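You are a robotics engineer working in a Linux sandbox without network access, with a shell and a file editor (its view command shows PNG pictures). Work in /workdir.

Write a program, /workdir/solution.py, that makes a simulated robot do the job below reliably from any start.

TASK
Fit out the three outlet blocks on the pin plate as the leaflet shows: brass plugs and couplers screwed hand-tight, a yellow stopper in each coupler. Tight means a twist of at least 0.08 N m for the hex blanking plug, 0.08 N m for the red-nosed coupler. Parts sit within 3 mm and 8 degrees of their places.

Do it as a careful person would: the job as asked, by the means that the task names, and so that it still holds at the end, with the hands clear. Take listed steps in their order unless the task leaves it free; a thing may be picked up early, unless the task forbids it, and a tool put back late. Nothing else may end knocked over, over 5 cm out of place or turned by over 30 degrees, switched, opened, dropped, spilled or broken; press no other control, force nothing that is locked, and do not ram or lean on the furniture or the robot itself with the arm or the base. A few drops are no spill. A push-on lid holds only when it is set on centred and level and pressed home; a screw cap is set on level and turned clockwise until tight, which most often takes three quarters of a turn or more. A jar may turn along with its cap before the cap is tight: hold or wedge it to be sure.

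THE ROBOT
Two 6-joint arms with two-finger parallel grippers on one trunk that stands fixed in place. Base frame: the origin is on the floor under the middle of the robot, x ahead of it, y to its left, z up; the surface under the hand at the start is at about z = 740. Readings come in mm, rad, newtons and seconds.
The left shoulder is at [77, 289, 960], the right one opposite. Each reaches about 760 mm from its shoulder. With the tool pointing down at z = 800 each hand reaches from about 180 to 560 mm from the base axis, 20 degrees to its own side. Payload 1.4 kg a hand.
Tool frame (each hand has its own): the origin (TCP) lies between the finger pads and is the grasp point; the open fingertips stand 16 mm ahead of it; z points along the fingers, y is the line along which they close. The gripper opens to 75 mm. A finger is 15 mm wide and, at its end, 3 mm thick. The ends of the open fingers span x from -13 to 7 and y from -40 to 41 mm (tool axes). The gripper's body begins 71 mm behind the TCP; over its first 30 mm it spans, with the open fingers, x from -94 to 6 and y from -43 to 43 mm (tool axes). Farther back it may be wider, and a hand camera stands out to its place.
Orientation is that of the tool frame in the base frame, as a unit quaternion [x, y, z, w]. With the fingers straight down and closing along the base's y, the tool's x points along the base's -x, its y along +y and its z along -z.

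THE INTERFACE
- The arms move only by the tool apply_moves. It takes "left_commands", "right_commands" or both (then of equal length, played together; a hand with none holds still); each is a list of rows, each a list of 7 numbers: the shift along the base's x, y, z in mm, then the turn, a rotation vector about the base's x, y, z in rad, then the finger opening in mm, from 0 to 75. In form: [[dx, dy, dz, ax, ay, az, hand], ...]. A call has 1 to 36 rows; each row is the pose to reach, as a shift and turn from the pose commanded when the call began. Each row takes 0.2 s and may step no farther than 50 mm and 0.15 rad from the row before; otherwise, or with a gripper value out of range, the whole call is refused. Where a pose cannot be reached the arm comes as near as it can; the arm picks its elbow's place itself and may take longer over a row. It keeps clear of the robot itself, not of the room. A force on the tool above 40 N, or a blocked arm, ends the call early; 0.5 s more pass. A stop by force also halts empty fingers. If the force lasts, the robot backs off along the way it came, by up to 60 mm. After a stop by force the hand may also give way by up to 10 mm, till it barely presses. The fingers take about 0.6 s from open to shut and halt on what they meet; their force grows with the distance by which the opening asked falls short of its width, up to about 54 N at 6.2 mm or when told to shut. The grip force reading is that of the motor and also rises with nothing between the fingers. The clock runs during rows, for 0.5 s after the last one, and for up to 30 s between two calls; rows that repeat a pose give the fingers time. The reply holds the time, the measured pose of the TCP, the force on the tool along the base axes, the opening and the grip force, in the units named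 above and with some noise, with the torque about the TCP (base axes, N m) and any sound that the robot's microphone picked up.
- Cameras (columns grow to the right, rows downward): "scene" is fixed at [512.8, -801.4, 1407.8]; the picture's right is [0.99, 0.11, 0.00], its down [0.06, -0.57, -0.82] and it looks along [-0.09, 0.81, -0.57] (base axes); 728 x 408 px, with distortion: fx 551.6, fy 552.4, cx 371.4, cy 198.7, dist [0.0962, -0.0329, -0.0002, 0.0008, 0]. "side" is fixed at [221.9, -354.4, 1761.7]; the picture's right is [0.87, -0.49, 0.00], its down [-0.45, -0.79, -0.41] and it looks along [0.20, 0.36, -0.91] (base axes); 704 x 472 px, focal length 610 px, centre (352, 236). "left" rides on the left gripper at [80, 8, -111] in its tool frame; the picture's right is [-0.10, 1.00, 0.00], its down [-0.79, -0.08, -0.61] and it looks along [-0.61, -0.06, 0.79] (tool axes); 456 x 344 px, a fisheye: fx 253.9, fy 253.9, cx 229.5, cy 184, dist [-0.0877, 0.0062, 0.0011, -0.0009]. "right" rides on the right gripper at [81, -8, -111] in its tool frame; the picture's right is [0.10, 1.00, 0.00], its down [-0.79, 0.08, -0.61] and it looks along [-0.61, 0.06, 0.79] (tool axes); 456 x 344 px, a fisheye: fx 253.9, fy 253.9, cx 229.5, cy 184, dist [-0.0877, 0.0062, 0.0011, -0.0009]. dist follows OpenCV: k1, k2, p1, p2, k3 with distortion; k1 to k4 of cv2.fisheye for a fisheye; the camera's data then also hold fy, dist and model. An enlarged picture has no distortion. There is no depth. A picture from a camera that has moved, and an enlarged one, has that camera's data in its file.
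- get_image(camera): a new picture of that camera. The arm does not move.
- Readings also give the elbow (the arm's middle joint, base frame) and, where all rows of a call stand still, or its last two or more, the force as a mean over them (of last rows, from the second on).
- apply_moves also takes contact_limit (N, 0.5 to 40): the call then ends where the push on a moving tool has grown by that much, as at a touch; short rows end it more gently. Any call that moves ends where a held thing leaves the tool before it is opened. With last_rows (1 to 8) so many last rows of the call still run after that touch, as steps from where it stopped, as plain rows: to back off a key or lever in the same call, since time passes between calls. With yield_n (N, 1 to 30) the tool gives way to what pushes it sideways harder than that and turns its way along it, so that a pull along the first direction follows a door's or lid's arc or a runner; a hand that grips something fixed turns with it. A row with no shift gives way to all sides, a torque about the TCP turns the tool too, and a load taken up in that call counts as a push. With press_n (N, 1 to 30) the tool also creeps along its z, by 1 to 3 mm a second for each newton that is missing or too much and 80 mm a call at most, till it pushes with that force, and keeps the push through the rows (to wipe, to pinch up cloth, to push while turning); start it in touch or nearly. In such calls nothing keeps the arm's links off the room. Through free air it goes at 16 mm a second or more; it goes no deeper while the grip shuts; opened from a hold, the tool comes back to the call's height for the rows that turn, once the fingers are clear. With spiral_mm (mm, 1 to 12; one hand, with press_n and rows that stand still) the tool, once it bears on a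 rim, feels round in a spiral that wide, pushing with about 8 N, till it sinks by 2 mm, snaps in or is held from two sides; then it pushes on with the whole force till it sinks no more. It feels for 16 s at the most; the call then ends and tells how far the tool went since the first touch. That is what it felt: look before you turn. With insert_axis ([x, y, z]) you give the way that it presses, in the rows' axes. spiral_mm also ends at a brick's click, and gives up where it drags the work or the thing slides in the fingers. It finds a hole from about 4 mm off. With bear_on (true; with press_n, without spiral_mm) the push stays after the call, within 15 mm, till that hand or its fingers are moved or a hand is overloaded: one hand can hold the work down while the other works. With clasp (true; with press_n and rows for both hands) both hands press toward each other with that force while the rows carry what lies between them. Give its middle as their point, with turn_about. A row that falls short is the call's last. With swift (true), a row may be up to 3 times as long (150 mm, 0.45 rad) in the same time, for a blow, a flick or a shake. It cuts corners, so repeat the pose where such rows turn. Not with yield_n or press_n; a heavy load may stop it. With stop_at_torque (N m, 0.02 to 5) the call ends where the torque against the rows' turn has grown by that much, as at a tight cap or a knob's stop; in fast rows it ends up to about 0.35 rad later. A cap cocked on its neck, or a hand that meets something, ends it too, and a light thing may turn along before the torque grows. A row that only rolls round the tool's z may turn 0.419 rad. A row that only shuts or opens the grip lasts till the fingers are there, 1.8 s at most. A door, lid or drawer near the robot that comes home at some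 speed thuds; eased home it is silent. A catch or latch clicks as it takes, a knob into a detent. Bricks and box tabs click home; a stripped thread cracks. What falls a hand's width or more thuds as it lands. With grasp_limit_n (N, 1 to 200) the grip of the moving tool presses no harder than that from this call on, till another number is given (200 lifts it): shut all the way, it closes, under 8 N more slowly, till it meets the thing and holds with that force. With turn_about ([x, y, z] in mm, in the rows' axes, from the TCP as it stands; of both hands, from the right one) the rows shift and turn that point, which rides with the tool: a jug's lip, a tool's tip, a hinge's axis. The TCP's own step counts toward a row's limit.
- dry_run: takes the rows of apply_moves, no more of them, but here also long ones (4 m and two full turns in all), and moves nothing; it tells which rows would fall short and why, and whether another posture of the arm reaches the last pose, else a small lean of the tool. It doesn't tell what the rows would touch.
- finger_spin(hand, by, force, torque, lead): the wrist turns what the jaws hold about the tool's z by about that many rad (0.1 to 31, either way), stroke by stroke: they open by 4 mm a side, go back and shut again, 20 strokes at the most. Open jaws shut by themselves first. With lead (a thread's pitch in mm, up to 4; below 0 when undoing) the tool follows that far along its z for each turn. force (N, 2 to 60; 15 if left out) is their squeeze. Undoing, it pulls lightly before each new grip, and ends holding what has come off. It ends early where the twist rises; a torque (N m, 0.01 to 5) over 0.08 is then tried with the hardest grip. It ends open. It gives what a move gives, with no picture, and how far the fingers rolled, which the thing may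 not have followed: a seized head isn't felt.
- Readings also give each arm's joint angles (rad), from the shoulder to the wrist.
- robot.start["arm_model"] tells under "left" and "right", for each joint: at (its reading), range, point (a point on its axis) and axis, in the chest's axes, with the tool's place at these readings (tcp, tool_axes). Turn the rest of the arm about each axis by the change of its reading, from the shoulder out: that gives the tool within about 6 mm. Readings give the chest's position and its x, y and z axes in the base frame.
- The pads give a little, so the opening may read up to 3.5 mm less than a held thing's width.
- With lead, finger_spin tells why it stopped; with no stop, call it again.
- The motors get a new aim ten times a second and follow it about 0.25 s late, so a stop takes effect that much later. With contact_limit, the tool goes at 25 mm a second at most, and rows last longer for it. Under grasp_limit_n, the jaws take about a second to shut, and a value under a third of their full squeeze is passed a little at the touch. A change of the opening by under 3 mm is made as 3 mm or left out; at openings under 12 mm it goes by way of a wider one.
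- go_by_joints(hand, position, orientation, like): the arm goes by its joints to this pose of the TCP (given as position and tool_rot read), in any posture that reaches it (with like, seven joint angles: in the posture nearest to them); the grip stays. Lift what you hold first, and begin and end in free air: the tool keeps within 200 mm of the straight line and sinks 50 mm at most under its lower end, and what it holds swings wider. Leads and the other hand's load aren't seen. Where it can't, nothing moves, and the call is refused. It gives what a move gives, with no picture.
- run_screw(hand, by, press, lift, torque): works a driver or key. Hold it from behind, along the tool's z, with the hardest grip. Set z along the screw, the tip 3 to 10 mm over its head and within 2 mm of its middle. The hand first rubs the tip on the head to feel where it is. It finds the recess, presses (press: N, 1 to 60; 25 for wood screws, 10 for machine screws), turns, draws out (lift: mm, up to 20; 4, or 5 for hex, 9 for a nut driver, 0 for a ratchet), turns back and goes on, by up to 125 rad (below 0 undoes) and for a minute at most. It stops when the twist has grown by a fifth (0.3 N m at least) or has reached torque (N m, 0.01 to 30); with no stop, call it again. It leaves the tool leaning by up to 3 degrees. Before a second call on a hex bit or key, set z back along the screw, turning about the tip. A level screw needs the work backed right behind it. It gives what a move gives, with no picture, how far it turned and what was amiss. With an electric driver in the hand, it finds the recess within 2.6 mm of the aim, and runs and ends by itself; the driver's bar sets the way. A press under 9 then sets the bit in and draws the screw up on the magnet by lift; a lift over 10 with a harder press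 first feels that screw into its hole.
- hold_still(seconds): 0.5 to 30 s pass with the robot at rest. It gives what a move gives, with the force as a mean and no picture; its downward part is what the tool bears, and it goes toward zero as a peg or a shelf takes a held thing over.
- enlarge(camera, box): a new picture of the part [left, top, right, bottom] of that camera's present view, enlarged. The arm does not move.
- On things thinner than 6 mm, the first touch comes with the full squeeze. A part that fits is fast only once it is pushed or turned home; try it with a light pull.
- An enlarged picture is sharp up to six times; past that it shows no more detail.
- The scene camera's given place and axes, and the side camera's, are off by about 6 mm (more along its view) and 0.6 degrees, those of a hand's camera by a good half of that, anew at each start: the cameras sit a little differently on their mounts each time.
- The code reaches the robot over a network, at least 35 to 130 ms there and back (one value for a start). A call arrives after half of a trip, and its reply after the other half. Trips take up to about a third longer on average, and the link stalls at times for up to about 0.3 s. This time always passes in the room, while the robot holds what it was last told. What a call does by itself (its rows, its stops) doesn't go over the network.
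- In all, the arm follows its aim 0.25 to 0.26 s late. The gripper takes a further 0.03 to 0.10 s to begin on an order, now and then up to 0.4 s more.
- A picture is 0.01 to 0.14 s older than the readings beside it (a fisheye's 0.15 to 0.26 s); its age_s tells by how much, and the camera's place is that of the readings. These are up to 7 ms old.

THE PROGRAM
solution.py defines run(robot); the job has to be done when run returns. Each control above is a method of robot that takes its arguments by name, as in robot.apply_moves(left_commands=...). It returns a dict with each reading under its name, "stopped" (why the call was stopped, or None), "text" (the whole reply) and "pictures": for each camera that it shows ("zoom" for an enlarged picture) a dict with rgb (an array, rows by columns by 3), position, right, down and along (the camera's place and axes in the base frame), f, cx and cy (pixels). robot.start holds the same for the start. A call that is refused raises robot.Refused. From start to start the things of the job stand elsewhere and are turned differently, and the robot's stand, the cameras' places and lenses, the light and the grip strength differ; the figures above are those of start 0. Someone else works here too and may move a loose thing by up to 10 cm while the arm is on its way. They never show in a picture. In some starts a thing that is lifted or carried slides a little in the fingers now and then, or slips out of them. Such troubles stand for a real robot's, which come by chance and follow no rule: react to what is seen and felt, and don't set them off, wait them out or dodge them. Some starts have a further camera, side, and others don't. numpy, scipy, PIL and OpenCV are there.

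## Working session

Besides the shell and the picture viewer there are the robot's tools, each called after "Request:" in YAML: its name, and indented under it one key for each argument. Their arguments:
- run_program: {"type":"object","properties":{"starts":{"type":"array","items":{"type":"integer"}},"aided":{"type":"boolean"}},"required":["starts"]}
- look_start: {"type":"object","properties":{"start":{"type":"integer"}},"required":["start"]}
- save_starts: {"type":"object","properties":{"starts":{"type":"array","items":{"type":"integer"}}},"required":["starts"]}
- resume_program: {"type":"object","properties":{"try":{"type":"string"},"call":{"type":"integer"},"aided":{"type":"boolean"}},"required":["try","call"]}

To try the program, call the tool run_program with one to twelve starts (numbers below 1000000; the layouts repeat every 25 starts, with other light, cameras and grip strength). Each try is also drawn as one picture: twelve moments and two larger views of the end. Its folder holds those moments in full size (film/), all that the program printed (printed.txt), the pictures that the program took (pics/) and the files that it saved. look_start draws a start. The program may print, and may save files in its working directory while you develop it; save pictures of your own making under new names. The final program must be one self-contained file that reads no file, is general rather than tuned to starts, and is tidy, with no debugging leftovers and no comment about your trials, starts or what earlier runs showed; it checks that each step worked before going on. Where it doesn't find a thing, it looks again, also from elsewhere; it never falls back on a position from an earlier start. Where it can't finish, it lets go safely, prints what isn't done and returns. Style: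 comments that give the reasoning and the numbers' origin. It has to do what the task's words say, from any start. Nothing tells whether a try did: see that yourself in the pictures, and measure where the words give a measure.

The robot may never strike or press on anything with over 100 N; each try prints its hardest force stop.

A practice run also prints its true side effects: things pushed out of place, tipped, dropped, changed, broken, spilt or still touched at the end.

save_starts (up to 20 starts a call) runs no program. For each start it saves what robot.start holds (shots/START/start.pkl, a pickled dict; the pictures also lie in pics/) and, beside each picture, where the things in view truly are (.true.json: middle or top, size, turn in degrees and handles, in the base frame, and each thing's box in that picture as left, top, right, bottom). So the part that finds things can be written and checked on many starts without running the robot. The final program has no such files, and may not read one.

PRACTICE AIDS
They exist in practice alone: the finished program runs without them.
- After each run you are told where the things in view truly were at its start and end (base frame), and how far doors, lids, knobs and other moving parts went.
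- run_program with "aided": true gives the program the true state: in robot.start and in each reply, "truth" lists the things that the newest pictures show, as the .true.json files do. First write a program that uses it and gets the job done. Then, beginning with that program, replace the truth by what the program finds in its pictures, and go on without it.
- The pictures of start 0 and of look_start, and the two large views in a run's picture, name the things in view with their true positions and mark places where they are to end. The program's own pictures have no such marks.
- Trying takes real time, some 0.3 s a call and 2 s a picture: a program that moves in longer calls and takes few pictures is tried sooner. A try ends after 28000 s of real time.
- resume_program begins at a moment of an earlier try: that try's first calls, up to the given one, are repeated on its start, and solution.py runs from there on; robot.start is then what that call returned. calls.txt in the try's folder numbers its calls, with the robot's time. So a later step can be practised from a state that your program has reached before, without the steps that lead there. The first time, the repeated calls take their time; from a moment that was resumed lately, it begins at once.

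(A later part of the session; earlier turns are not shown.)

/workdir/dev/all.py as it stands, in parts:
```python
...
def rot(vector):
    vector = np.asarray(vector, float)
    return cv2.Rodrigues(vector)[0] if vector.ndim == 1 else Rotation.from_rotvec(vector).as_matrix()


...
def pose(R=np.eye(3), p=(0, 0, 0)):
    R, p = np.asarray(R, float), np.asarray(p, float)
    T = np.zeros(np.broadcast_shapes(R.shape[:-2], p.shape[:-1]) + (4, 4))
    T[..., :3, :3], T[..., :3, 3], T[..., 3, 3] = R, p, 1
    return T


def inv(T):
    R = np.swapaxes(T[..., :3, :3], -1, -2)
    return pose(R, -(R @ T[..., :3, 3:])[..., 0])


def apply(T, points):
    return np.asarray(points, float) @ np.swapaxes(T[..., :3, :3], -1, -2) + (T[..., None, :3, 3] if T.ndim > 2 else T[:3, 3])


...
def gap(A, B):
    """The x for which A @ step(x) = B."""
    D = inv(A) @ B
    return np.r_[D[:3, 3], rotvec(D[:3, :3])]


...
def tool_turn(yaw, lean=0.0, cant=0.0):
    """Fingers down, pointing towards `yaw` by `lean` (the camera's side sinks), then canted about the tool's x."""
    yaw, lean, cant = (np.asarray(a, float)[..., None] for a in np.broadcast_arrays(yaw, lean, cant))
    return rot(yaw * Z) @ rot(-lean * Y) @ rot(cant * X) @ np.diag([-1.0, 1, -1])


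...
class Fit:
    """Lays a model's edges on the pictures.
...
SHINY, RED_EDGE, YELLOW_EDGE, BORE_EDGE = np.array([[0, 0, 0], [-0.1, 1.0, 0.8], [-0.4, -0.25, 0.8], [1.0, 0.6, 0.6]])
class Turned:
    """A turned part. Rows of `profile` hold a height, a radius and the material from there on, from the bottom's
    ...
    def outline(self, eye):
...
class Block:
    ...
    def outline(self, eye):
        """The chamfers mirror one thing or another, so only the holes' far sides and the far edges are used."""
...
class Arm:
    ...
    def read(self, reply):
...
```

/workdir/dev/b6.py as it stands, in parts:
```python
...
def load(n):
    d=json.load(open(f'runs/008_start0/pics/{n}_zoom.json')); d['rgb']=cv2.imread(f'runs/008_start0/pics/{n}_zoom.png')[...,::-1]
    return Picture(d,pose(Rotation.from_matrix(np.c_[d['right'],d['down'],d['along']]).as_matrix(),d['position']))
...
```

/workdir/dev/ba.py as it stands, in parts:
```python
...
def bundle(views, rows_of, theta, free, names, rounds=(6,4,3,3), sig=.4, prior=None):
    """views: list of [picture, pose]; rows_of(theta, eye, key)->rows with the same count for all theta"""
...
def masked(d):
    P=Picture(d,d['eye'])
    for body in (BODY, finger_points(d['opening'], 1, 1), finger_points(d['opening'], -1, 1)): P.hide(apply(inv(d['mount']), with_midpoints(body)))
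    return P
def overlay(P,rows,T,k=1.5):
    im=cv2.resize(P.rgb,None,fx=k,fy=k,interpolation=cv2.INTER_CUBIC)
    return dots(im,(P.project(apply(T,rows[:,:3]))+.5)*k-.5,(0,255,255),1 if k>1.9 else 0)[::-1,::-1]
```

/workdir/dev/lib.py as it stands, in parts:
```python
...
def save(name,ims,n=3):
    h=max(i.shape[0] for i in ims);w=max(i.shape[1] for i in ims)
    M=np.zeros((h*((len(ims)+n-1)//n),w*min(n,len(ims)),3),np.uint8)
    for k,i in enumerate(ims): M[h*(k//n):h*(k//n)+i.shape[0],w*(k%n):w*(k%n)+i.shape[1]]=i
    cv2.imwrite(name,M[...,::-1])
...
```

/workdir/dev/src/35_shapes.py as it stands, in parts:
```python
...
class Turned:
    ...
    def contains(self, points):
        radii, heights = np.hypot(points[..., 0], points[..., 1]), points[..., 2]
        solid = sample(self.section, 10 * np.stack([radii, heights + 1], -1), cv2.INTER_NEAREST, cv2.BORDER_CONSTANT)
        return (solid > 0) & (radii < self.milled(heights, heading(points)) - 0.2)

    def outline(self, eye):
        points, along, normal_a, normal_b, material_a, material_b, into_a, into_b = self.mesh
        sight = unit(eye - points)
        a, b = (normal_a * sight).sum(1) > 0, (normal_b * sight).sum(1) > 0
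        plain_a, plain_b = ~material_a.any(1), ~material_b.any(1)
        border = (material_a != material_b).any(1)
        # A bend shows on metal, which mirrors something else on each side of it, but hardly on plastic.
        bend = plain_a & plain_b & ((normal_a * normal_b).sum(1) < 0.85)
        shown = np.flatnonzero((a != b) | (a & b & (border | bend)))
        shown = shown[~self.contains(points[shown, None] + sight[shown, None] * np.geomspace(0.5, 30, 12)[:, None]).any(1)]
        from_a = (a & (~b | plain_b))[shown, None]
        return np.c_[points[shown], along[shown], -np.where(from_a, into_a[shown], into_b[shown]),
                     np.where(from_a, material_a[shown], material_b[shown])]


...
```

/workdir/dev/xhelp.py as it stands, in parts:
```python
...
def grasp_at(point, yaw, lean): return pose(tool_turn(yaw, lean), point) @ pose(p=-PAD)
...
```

View /tmp/m.png

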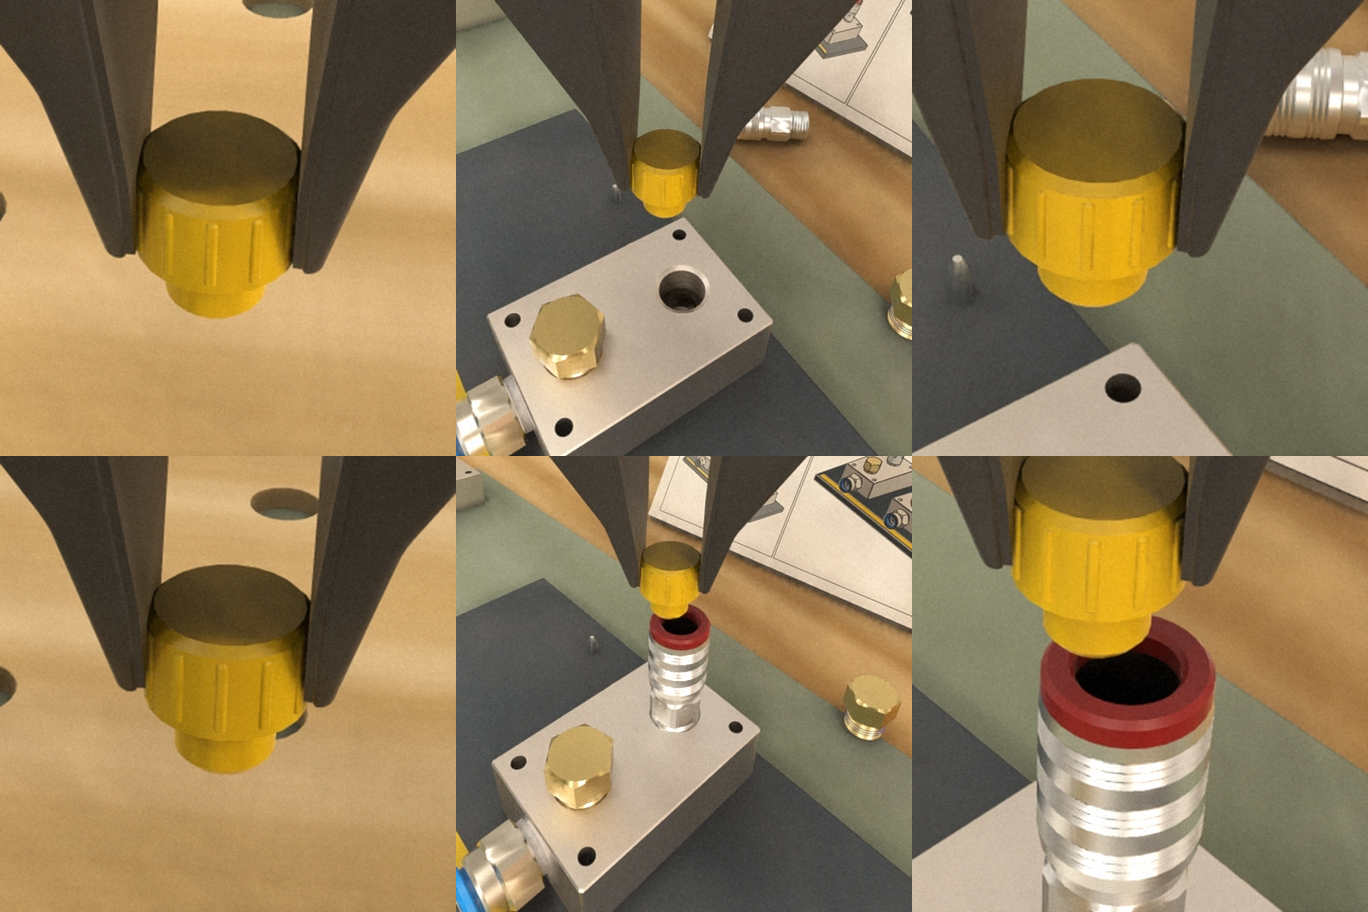

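```bash
cd /workdir; cat > dev/lathe.py <<'E'
# bundle adjustment of a Turned shape: make(theta)->Turned
def lathe_rows(make):
    picks={}; shapes={}
    def rows_of(th,eye):
        key=tuple(np.round(eye,4))
        if key not in picks:
            k=tuple(np.round(th,5))
            if k not in shapes:
                S=make(th); D=[]
                for d in np.eye(len(th))*1e-5:
                    m=make(th+d).mesh[0]
                    D.append((m-S.mesh[0])/1e-5 if m.shape==S.mesh[0].shape else (S.mesh[0]-make(th-d).mesh[0])/1e-5)
                shapes[k]=S,np.array(D),{tuple(p):i for i,p in enumerate(np.c_[S.mesh[0],S.mesh[1]])}
            S,D,d=shapes[k]
            rows=S.outline(eye); idx=np.array([d[tuple(r[:6])] for r in rows])
            picks[key]=(rows,D[:,idx],th.copy())
        rows,D,th0=picks[key]
        rows=rows.copy(); rows[:,:3]+=np.tensordot(th-th0,D,1); return rows
    return rows_of
E
cat > dev/c1.py <<'E'
exec(open('/workdir/dev/lib.py').read()); exec(open('dev/ba.py').read()); exec(open('dev/lathe.py').read())
Zs=pickle.load(open('runs/020_start0/zooms.pkl','rb'))[10:13]+pickle.load(open('runs/021_start0/zooms.pkl','rb'))[5:8]
Yl=YELLOW_EDGE
def make(t): return Turned([(0,0,Yl),(0,t[0],Yl),(t[1],t[2],Yl),(t[3],t[2],Yl),(t[3],t[4],Yl),(t[5],t[6],Yl),(t[7],t[6],Yl),(t[8],t[9],Yl),(t[8],0,Yl)])
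names='rb hb rs h1 rl h2 R h3 H rt'.split()
th=np.array([5.2,.5,5.6,7,7.8,8,8.8,17.5,19,7.6]); S=make(th)
views=[]
for d in Zs:
    P=masked(d); P.eye=d['mount']
    held=inv(grasp_at((0,0,20),0,.4)) if 0 else inv(pose(tool_turn(0,.4),(0,0,20))@pose(p=(1,0,-8)))
    f=Fit([P],S.outline,held,np.diag([3,3,3,.05,.05,.001]),(40,30,24,16,10,6,4,3)); print(f.count,f.share,gap(held,f.pose)); views.append([P,f.pose])
save('/tmp/m.png',[overlay(P,S.outline(apply(inv(T),P.eye[:3,3])),T,1) for P,T in views],3)
# survey views
n=0
for f in sorted(glob.glob('runs/022_*/survey.pkl')):
    D=pickle.load(open(f,'rb'))
    for d in D['pics']:
        if d['tag']=='thing' and 'yellow' in d['thing']['name']: n+=1; print(f[9:16],d['thing']['centre'],d['thing']['size'],d['thing']['tilt'],np.linalg.norm(d['eye'][:3,3]-d['at']).round())
E
python3 dev/c1.py
```

```text
25 0.4166666666666667 [ 3.21  0.1   2.43 -0.01 -0.04  0.  ]
40 0.6779661016949152 [ 2.62  0.11  2.83 -0.   -0.04  0.  ]
40 0.6557377049180327 [ 2.63  0.07  2.85 -0.01 -0.05  0.  ]
28 0.4666666666666667 [-0.33 -0.09  2.37 -0.02 -0.07 -0.  ]
29 0.4915254237288136 [ 1.   -0.1   0.73 -0.01 -0.05 -0.  ]
25 0.5681818181818182 [-0.23  0.01  2.05  0.01 -0.07  0.  ]
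start25 [225.0, -190.0, 749.0] [18.0, 18.0, 19.0] 0 275.0
start25 [310.0, -195.0, 761.0] [18.0, 18.0, 19.0] 0 298.0
start25 [310.0, -250.0, 761.0] [18.0, 18.0, 19.0] 0 316.0
start27 [320.0, 20.0, 761.0] [18.0, 18.0, 19.0] 0 368.0
start27 [310.0, -200.0, 761.0] [18.0, 18.0, 19.0] 0 289.0
start27 [300.0, -58.0, 761.0] [18.0, 18.0, 19.0] 0 329.0
start30 [404.0, 76.0, 761.0] [18.0, 18.0, 19.0] 0 246.0
start30 [360.0, -150.0, 761.0] [18.0, 18.0, 19.0] 0 289.0
start30 [355.0, -2.0, 761.0] [18.0, 18.0, 19.0] 0 333.0
start32 [264.0, -204.0, 761.0] [18.0, 18.0, 19.0] 0 272.0
start32 [265.0, -135.0, 761.0] [18.0, 18.0, 19.0] 0 273.0
start32 [310.0, -300.0, 761.0] [18.0, 18.0, 19.0] 0 286.0
start38 [310.0, -200.0, 761.0] [18.0, 18.0, 19.0] 0 297.0
start38 [267.0, -139.0, 761.0] [18.0, 18.0, 19.0] 0 290.0
start38 [339.0, -26.0, 761.0] [18.0, 18.0, 19.0] 0 313.0
start41 [175.0, -199.0, 749.0] [18.0, 18.0, 19.0] 0 267.0
start41 [260.0, -300.0, 761.0] [18.0, 18.0, 19.0] 0 317.0
start41 [266.0, -82.0, 761.0] [18.0, 18.0, 19.0] 0 302.0
start42 [212.0, -156.0, 749.0] [18.0, 18.0, 19.0] 90 271.0
start42 [317.0, -173.0, 761.0] [18.0, 18.0, 19.0] 0 295.0
start42 [310.0, -350.0, 761.0] [18.0, 18.0, 19.0] 0 313.0
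start43 [360.0, -200.0, 761.0] [18.0, 18.0, 19.0] 0 286.0
start43 [338.0, -1.0, 761.0] [18.0, 18.0, 19.0] 0 353.0
start43 [257.0, -120.0, 749.0] [18.0, 18.0, 19.0] 90 279.0
start47 [291.0, -24.0, 761.0] [18.0, 18.0, 19.0] 0 289.0
start47 [217.0, -173.0, 761.0] [18.0, 18.0, 19.0] 0 275.0
start47 [260.0, -250.0, 761.0] [18.0, 18.0, 19.0] 0 318.0
```

View /tmp/m.png

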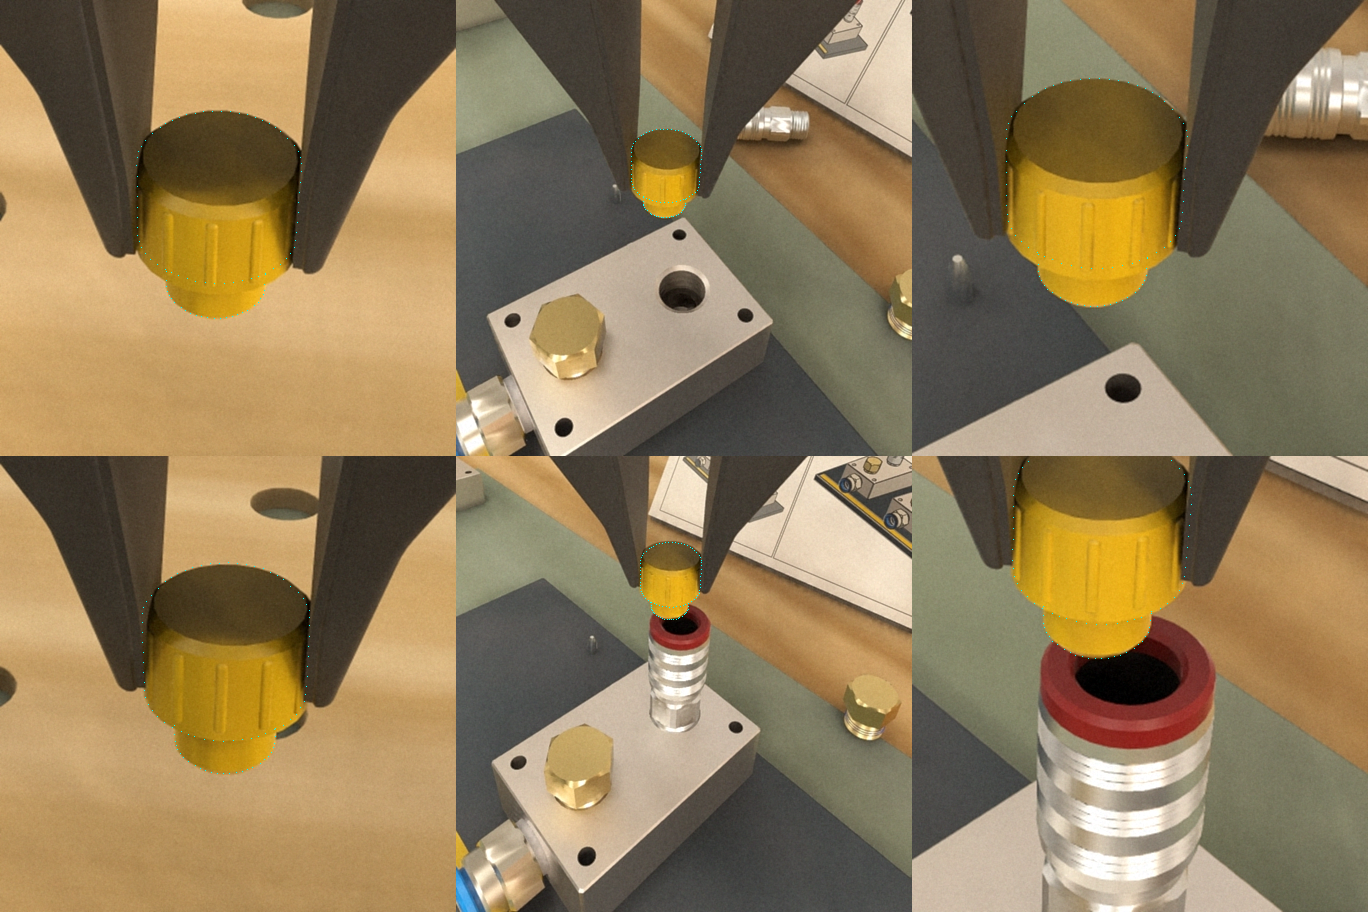

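```bash
cd /workdir; cat > /tmp/v.py <<'E'
exec(open('/workdir/dev/lib.py').read())
for key,out in (('yellow','y'),('hex','h'),('red','r'),('twin','b')):
    ims=[]
    for f in sorted(glob.glob('runs/022_*/survey.pkl')):
        D=pickle.load(open(f,'rb'))
        for d in D['pics']:
            if d['tag']=='thing' and key in d['thing']['name']:
                im=d['rgb'][::-1,::-1]; h,w=im.shape[:2]
                if key in('yellow','hex'): im=im[h//2-130:h//2+130,w//2-130:w//2+130]
                ims.append(cv2.resize(np.ascontiguousarray(im),(220,220),interpolation=cv2.INTER_AREA))
    save(f'/tmp/{out}.png',ims,7)
E
python3 /tmp/v.py
```

```text
(no output)
```

View /tmp/y.png

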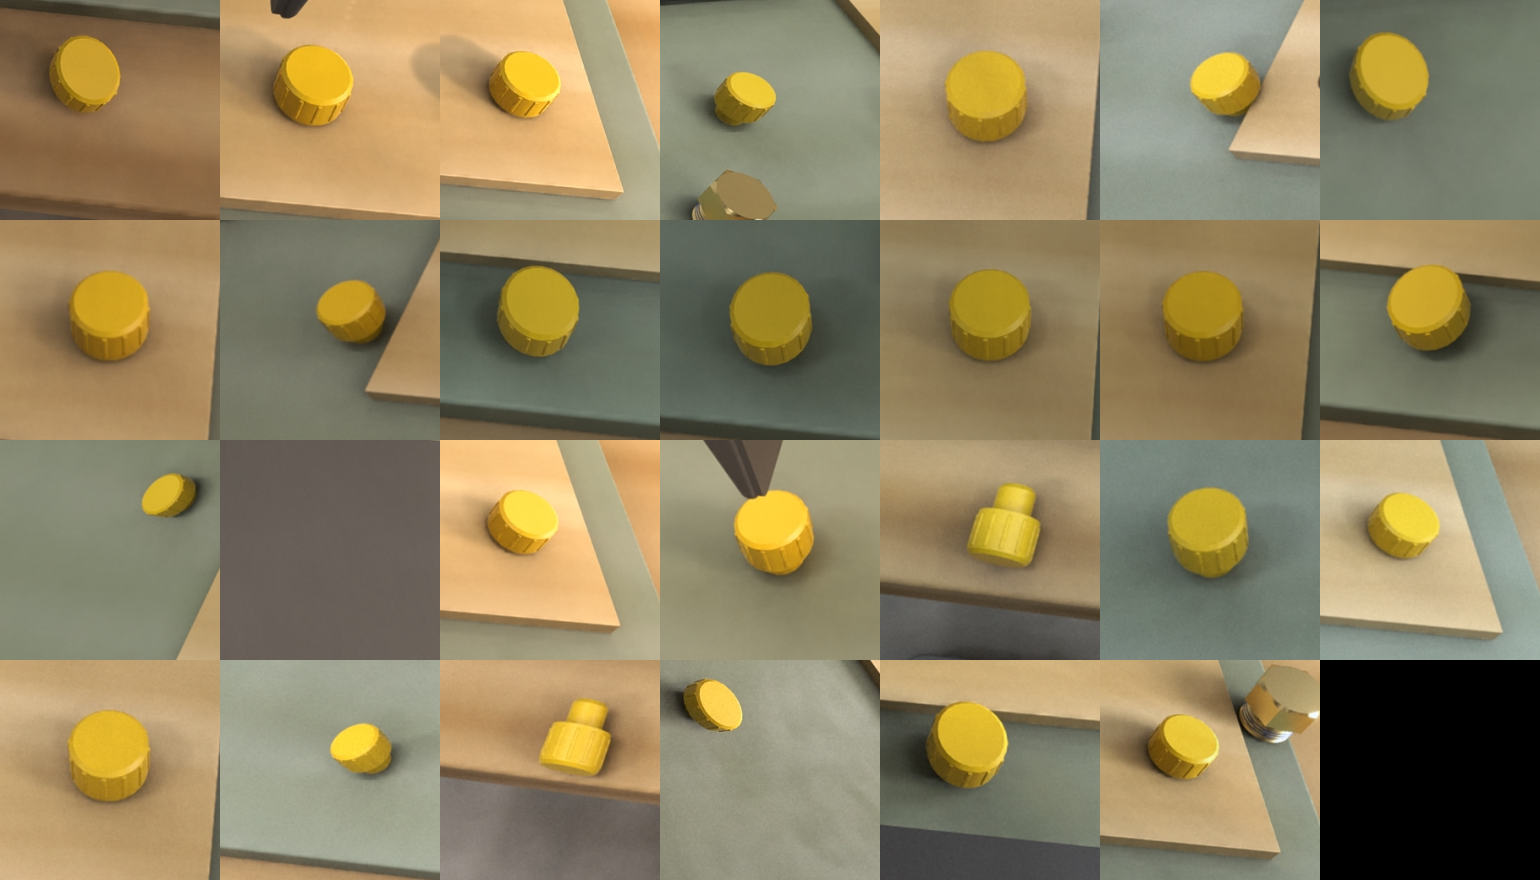

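View /tmp/h.png

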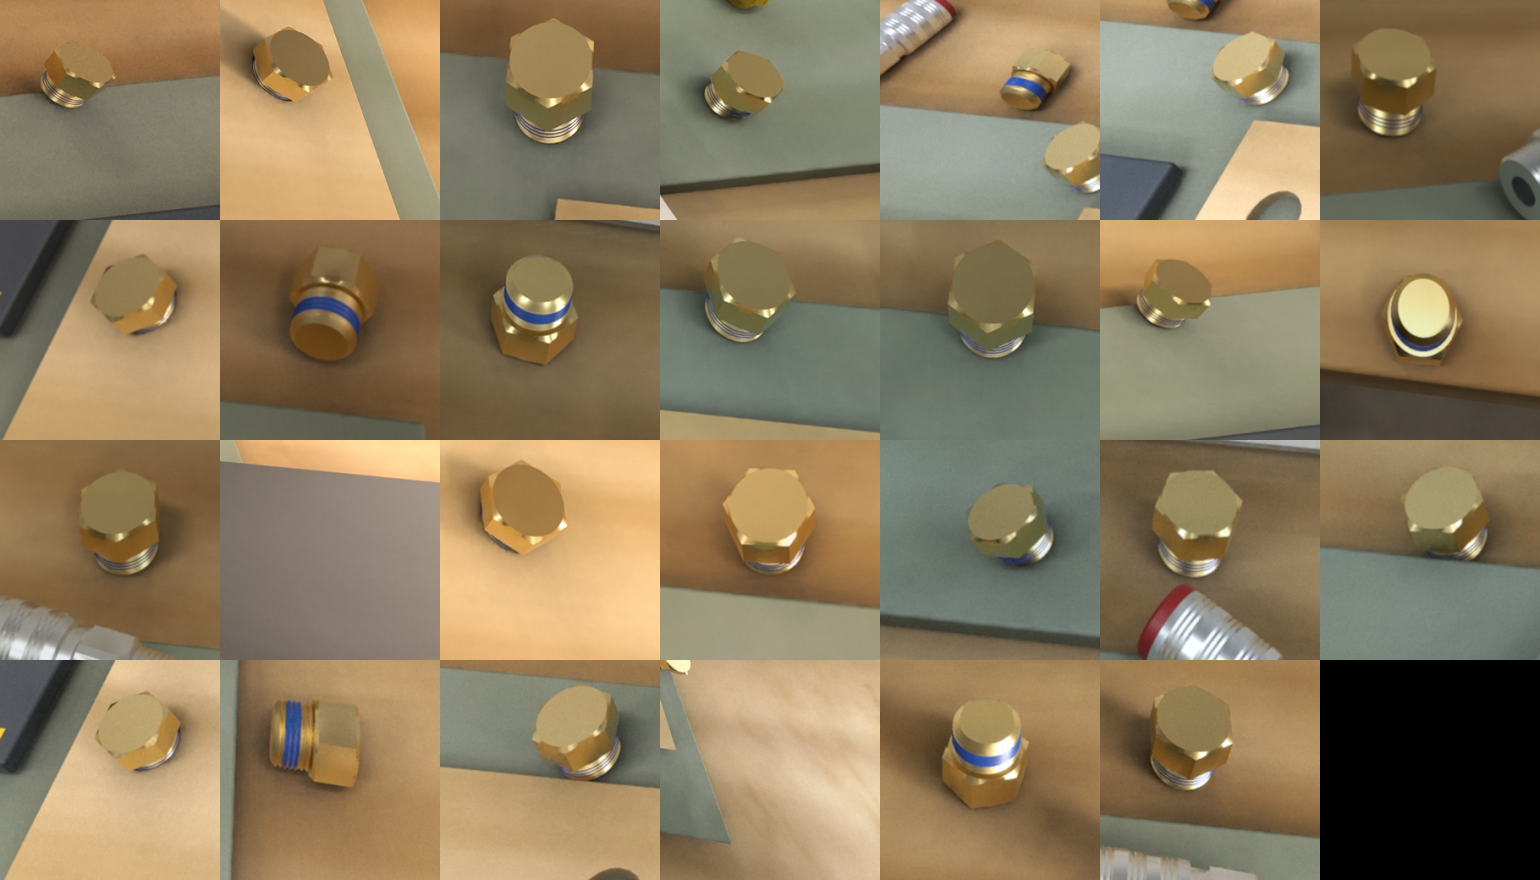

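View /tmp/r.png

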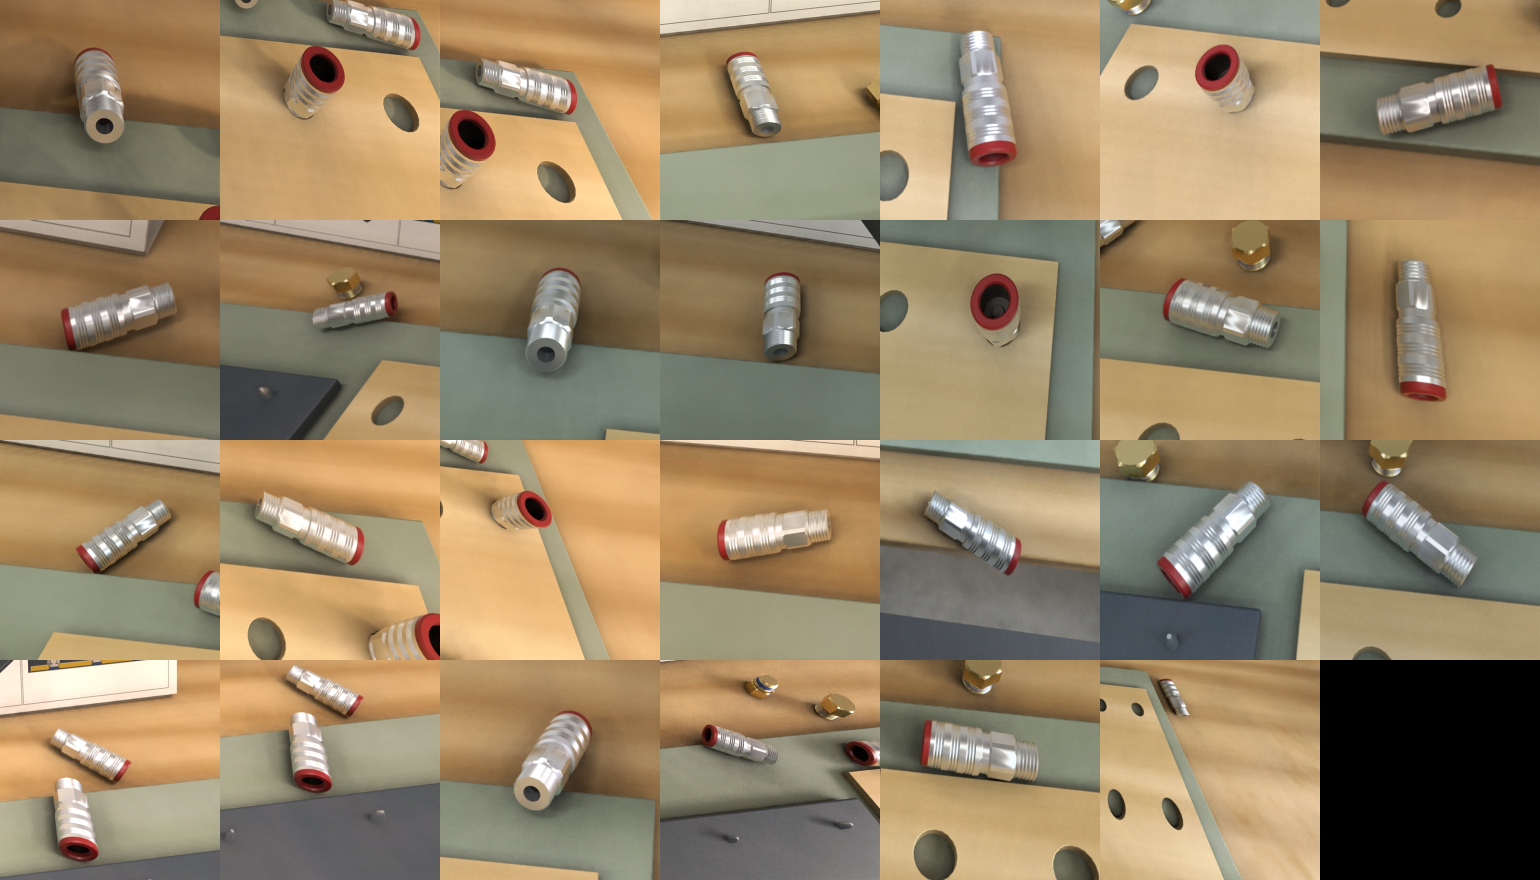

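View /tmp/b.png

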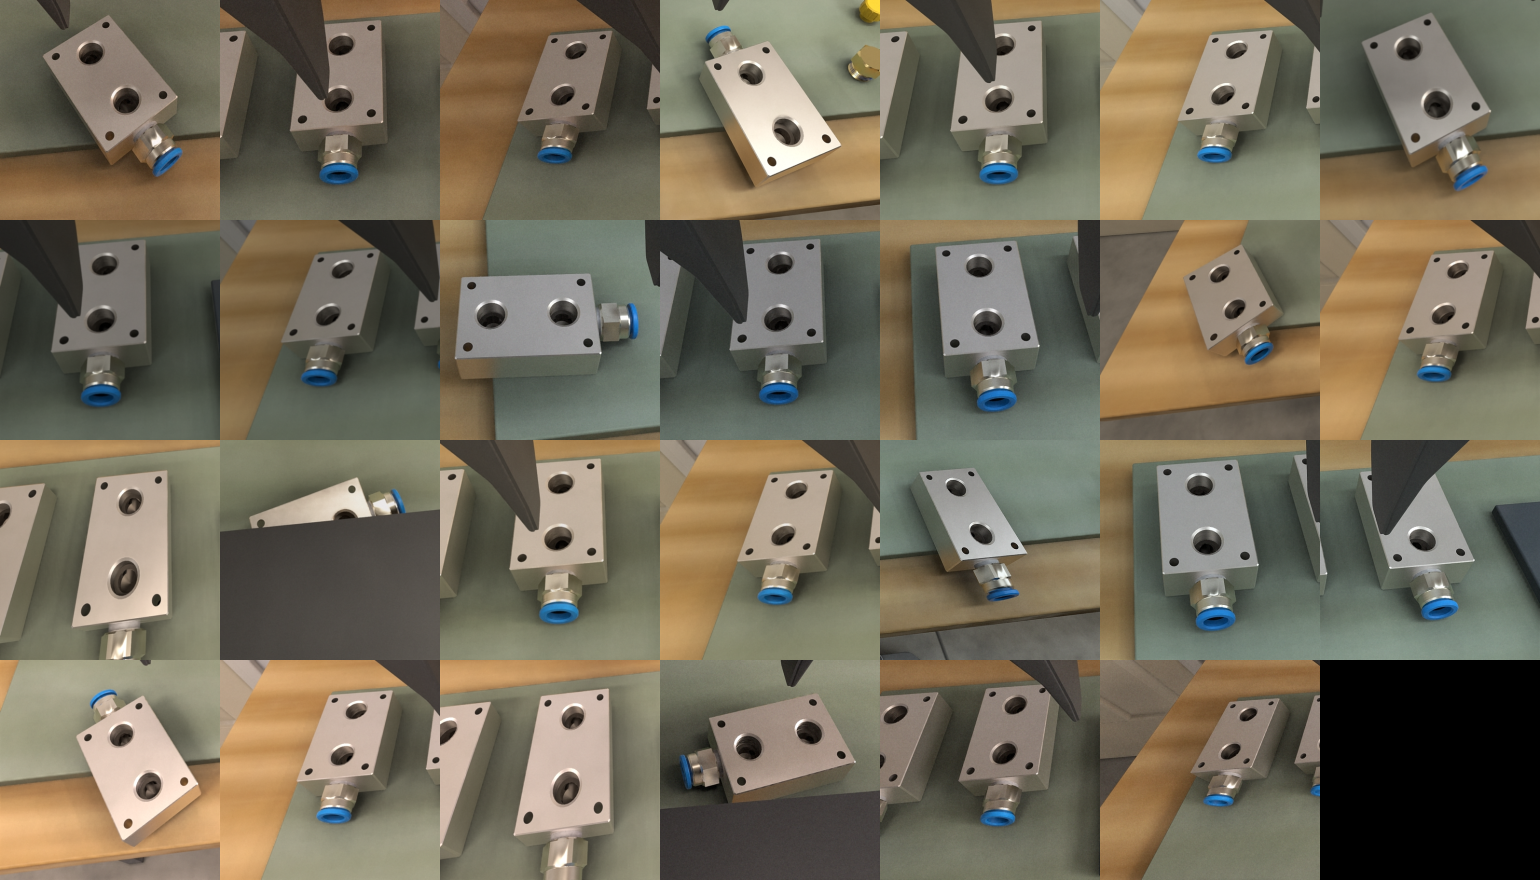

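```bash
cd /workdir; python3 - <<'E'
p='dev/src/35_shapes.py'; s=open(p).read()
s=s.replace('''        shown = shown[~self.contains(points[shown, None] + sight[shown, None] * np.geomspace(0.5, 30, 12)[:, None]).any(1)]
''','''        ray = sight[shown, None] * np.geomspace(0.5, 30, 12)[:, None]
        hidden = self.contains(points[shown, None] + ray).any(1)
        blending = self.contains(points[shown, None] - ray).any(1) & ~(plain_a | plain_b)[shown]  # plastic before plastic
        shown = shown[~hidden & ~blending]
''')
open(p,'w').write(s)
E
cat >> dev/c1.py <<'E'
for f in ('runs/022_start42/survey.pkl','runs/022_start43/survey.pkl'):
    D=pickle.load(open(f,'rb'))
    for d in D['pics']:
        if d['tag']=='thing' and 'yellow' in d['thing']['name'] and d['thing']['tilt']>45:
            P=masked(d); best=None
            for yaw in np.arange(12)*np.pi/6:
                T=pose(rot(yaw*Z)@rot(np.pi/2*Y),d['at'])@pose(p=(0,0,-9.5))
                fi=Fit([P],S.outline,T,np.diag([3,3,3,.2,.2,.001]),(30,24,16,10,6,4,3))
                if best is None or fi.count>best.count: best=fi
            print(best.count,best.share,apply(best.pose,[0,0,9.5])-d['at'],best.pose[:3,2]); views.append([P,best.pose])
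th=bundle(views,lathe_rows(make),th,[0,2,3,4,5,7,9],names,rounds=(6,4,3,3))
th=bundle(views,lathe_rows(make),th,[2,3,4,7,8,9],names,rounds=(3,3))
S=make(th); print(th)
save('/tmp/m.png',[overlay(P,S.outline(apply(inv(T),P.eye[:3,3])),T,2)[150:750,150:750] for P,T in views[::1] ][2:],3)
E
python3 dev/c1.py | grep -v ^start
```

```text
24 0.4897959183673469 [ 3.22  0.1   2.42 -0.01 -0.04  0.  ]
41 0.8367346938775511 [ 2.61  0.12  2.83  0.   -0.04  0.  ]
40 0.8 [ 2.63  0.07  2.85 -0.01 -0.05  0.  ]
27 0.5510204081632653 [-0.65 -0.12  2.63 -0.03 -0.07 -0.  ]
30 0.625 [ 0.99 -0.1   0.76 -0.01 -0.05 -0.  ]
25 0.7575757575757576 [-0.2   0.01  2.02  0.01 -0.07  0.  ]
58 0.6590909090909091 [-2.14  1.11 -0.51] [-1.    0.04 -0.01]
65 0.7386363636363636 [-2.15  1.18 -1.17] [-1.    0.03 -0.  ]
inliers 0.86 med 0.16 rb=5.06(0.04) rs=5.47(0.03) h1=7.40(0.12) rl=7.95(0.36) h2=7.79(0.06) h3=17.58(0.10) rt=7.25(0.13)
inliers 0.87 med 0.14 rs=5.45(0.02) h1=7.45(0.14) rl=8.25(0.35) h3=17.14(0.11) H=18.48(0.13) rt=7.47(0.14)
[ 5.06  0.5   5.45  7.45  8.25  7.79  8.8  17.14 18.48  7.47]
```

View /tmp/m.png

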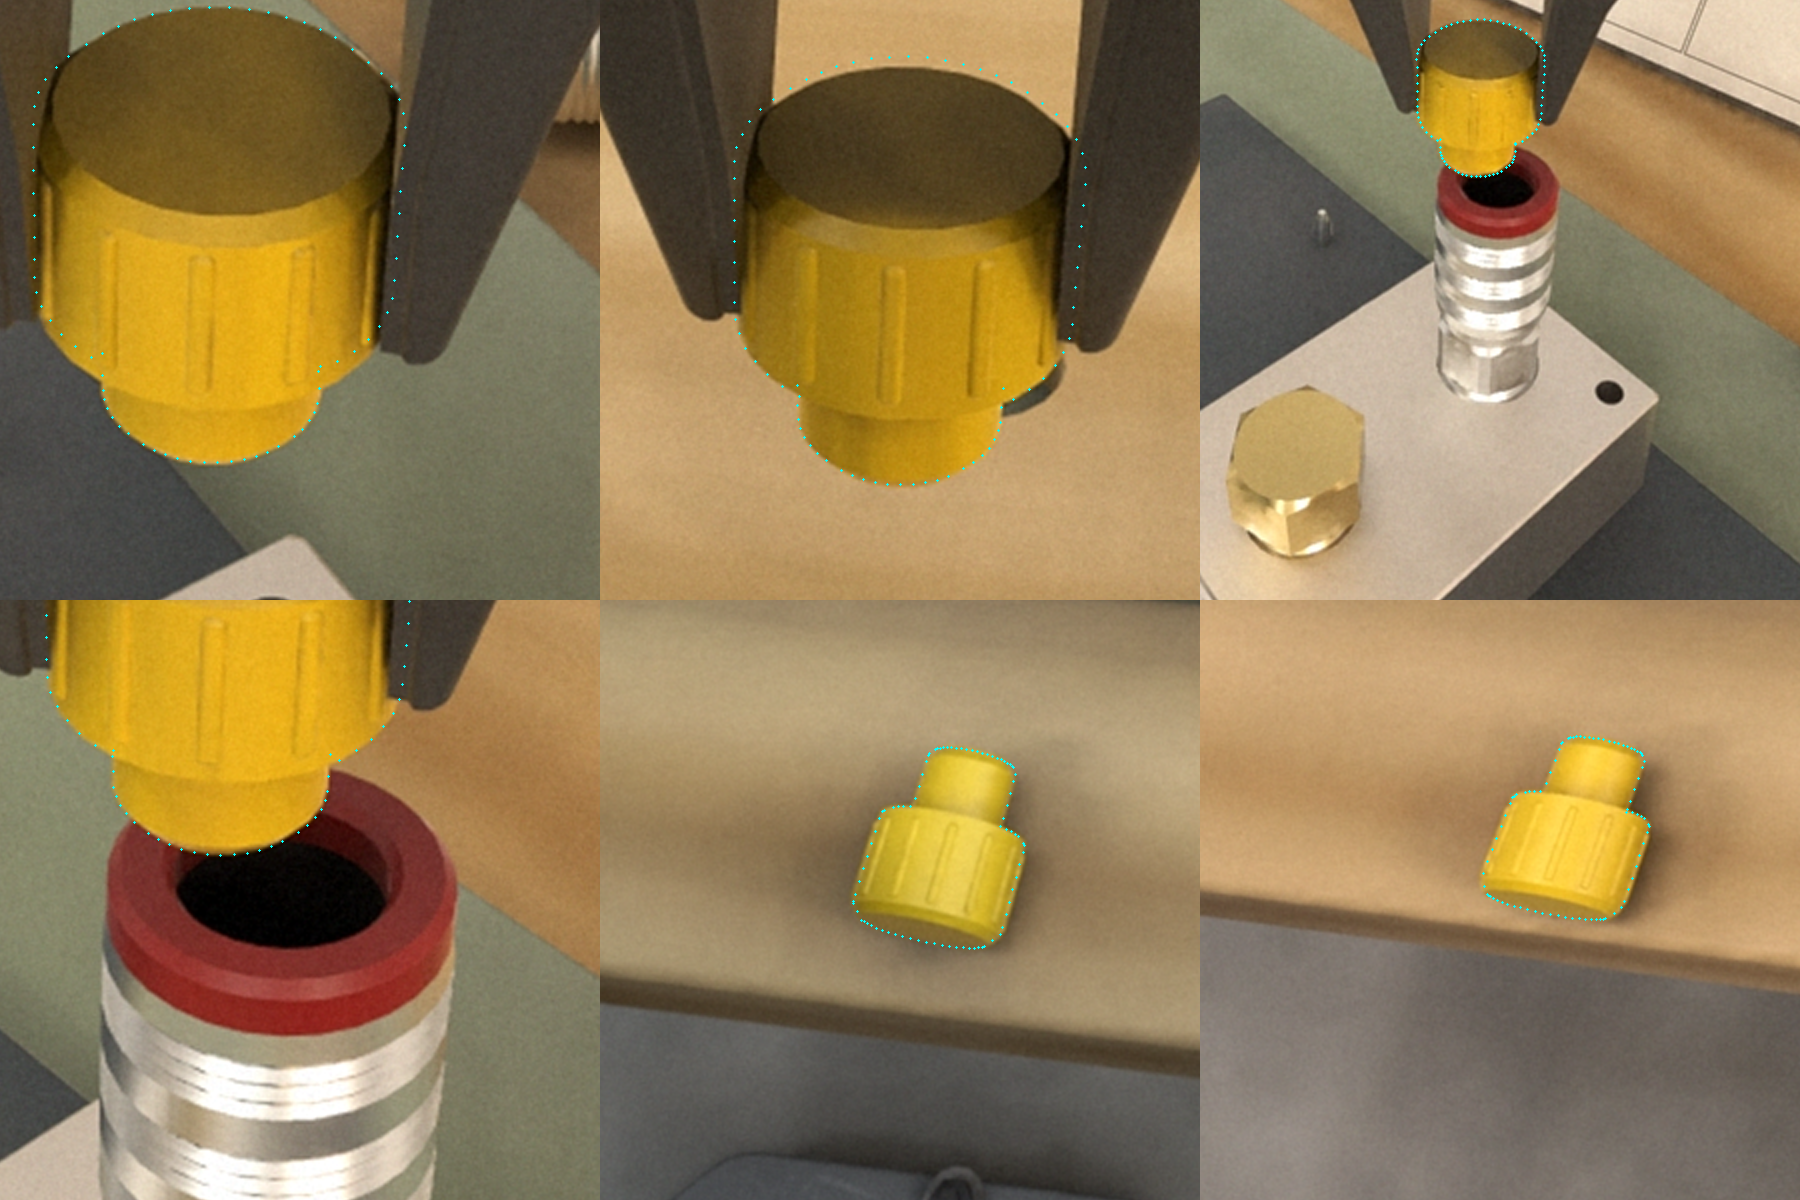

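```bash
cd /workdir; sed -i 's/^Yl=YELLOW_EDGE/Yl=SHINY/' dev/c1.py; sed -i 's/^th=np.array.*; S=make/th=np.array([5.06,.5,5.45,7.5,8.3,7.8,8.7,17.3,18.7,7.5]); S=make/; s/\[2,3,4,7,8,9\]/[2,3,5,6,7,9]/' dev/c1.py; python3 dev/c1.py | grep -v ^start
```

```text
51 0.504950495049505 [ 0.71  0.3   4.39  0.08 -0.07 -0.  ]
67 0.6633663366336634 [ 0.28 -0.02  4.38  0.   -0.01  0.  ]
28 0.23140495867768596 [ 1.32 -2.95  0.79 -0.06  0.03  0.  ]
69 0.6831683168316832 [-1.96 -0.08  3.35  0.01 -0.04 -0.  ]
88 0.8979591836734694 [-2.53 -0.22  3.65 -0.   -0.03 -0.  ]
64 0.8 [-4.09 -0.28  5.1   0.   -0.06  0.  ]
95 0.5 [-1.49  1.27 -2.31] [-1.    0.07 -0.07]
124 0.6526315789473685 [-2.9  -0.38  2.27] [-1.    0.01  0.01]
inliers 0.76 med 0.29 rb=4.81(0.03) rs=5.35(0.02) h1=7.86(0.03) rl=8.95(0.03) h2=7.69(0.02) h3=17.69(0.02) rt=7.72(0.02)
inliers 0.76 med 0.27 rs=5.36(0.01) h1=7.78(0.02) h2=7.75(0.02) R=8.89(0.02) h3=17.72(0.02) rt=7.85(0.02)
[ 4.81  0.5   5.36  7.78  8.95  7.75  8.89 17.72 18.7   7.85]
```

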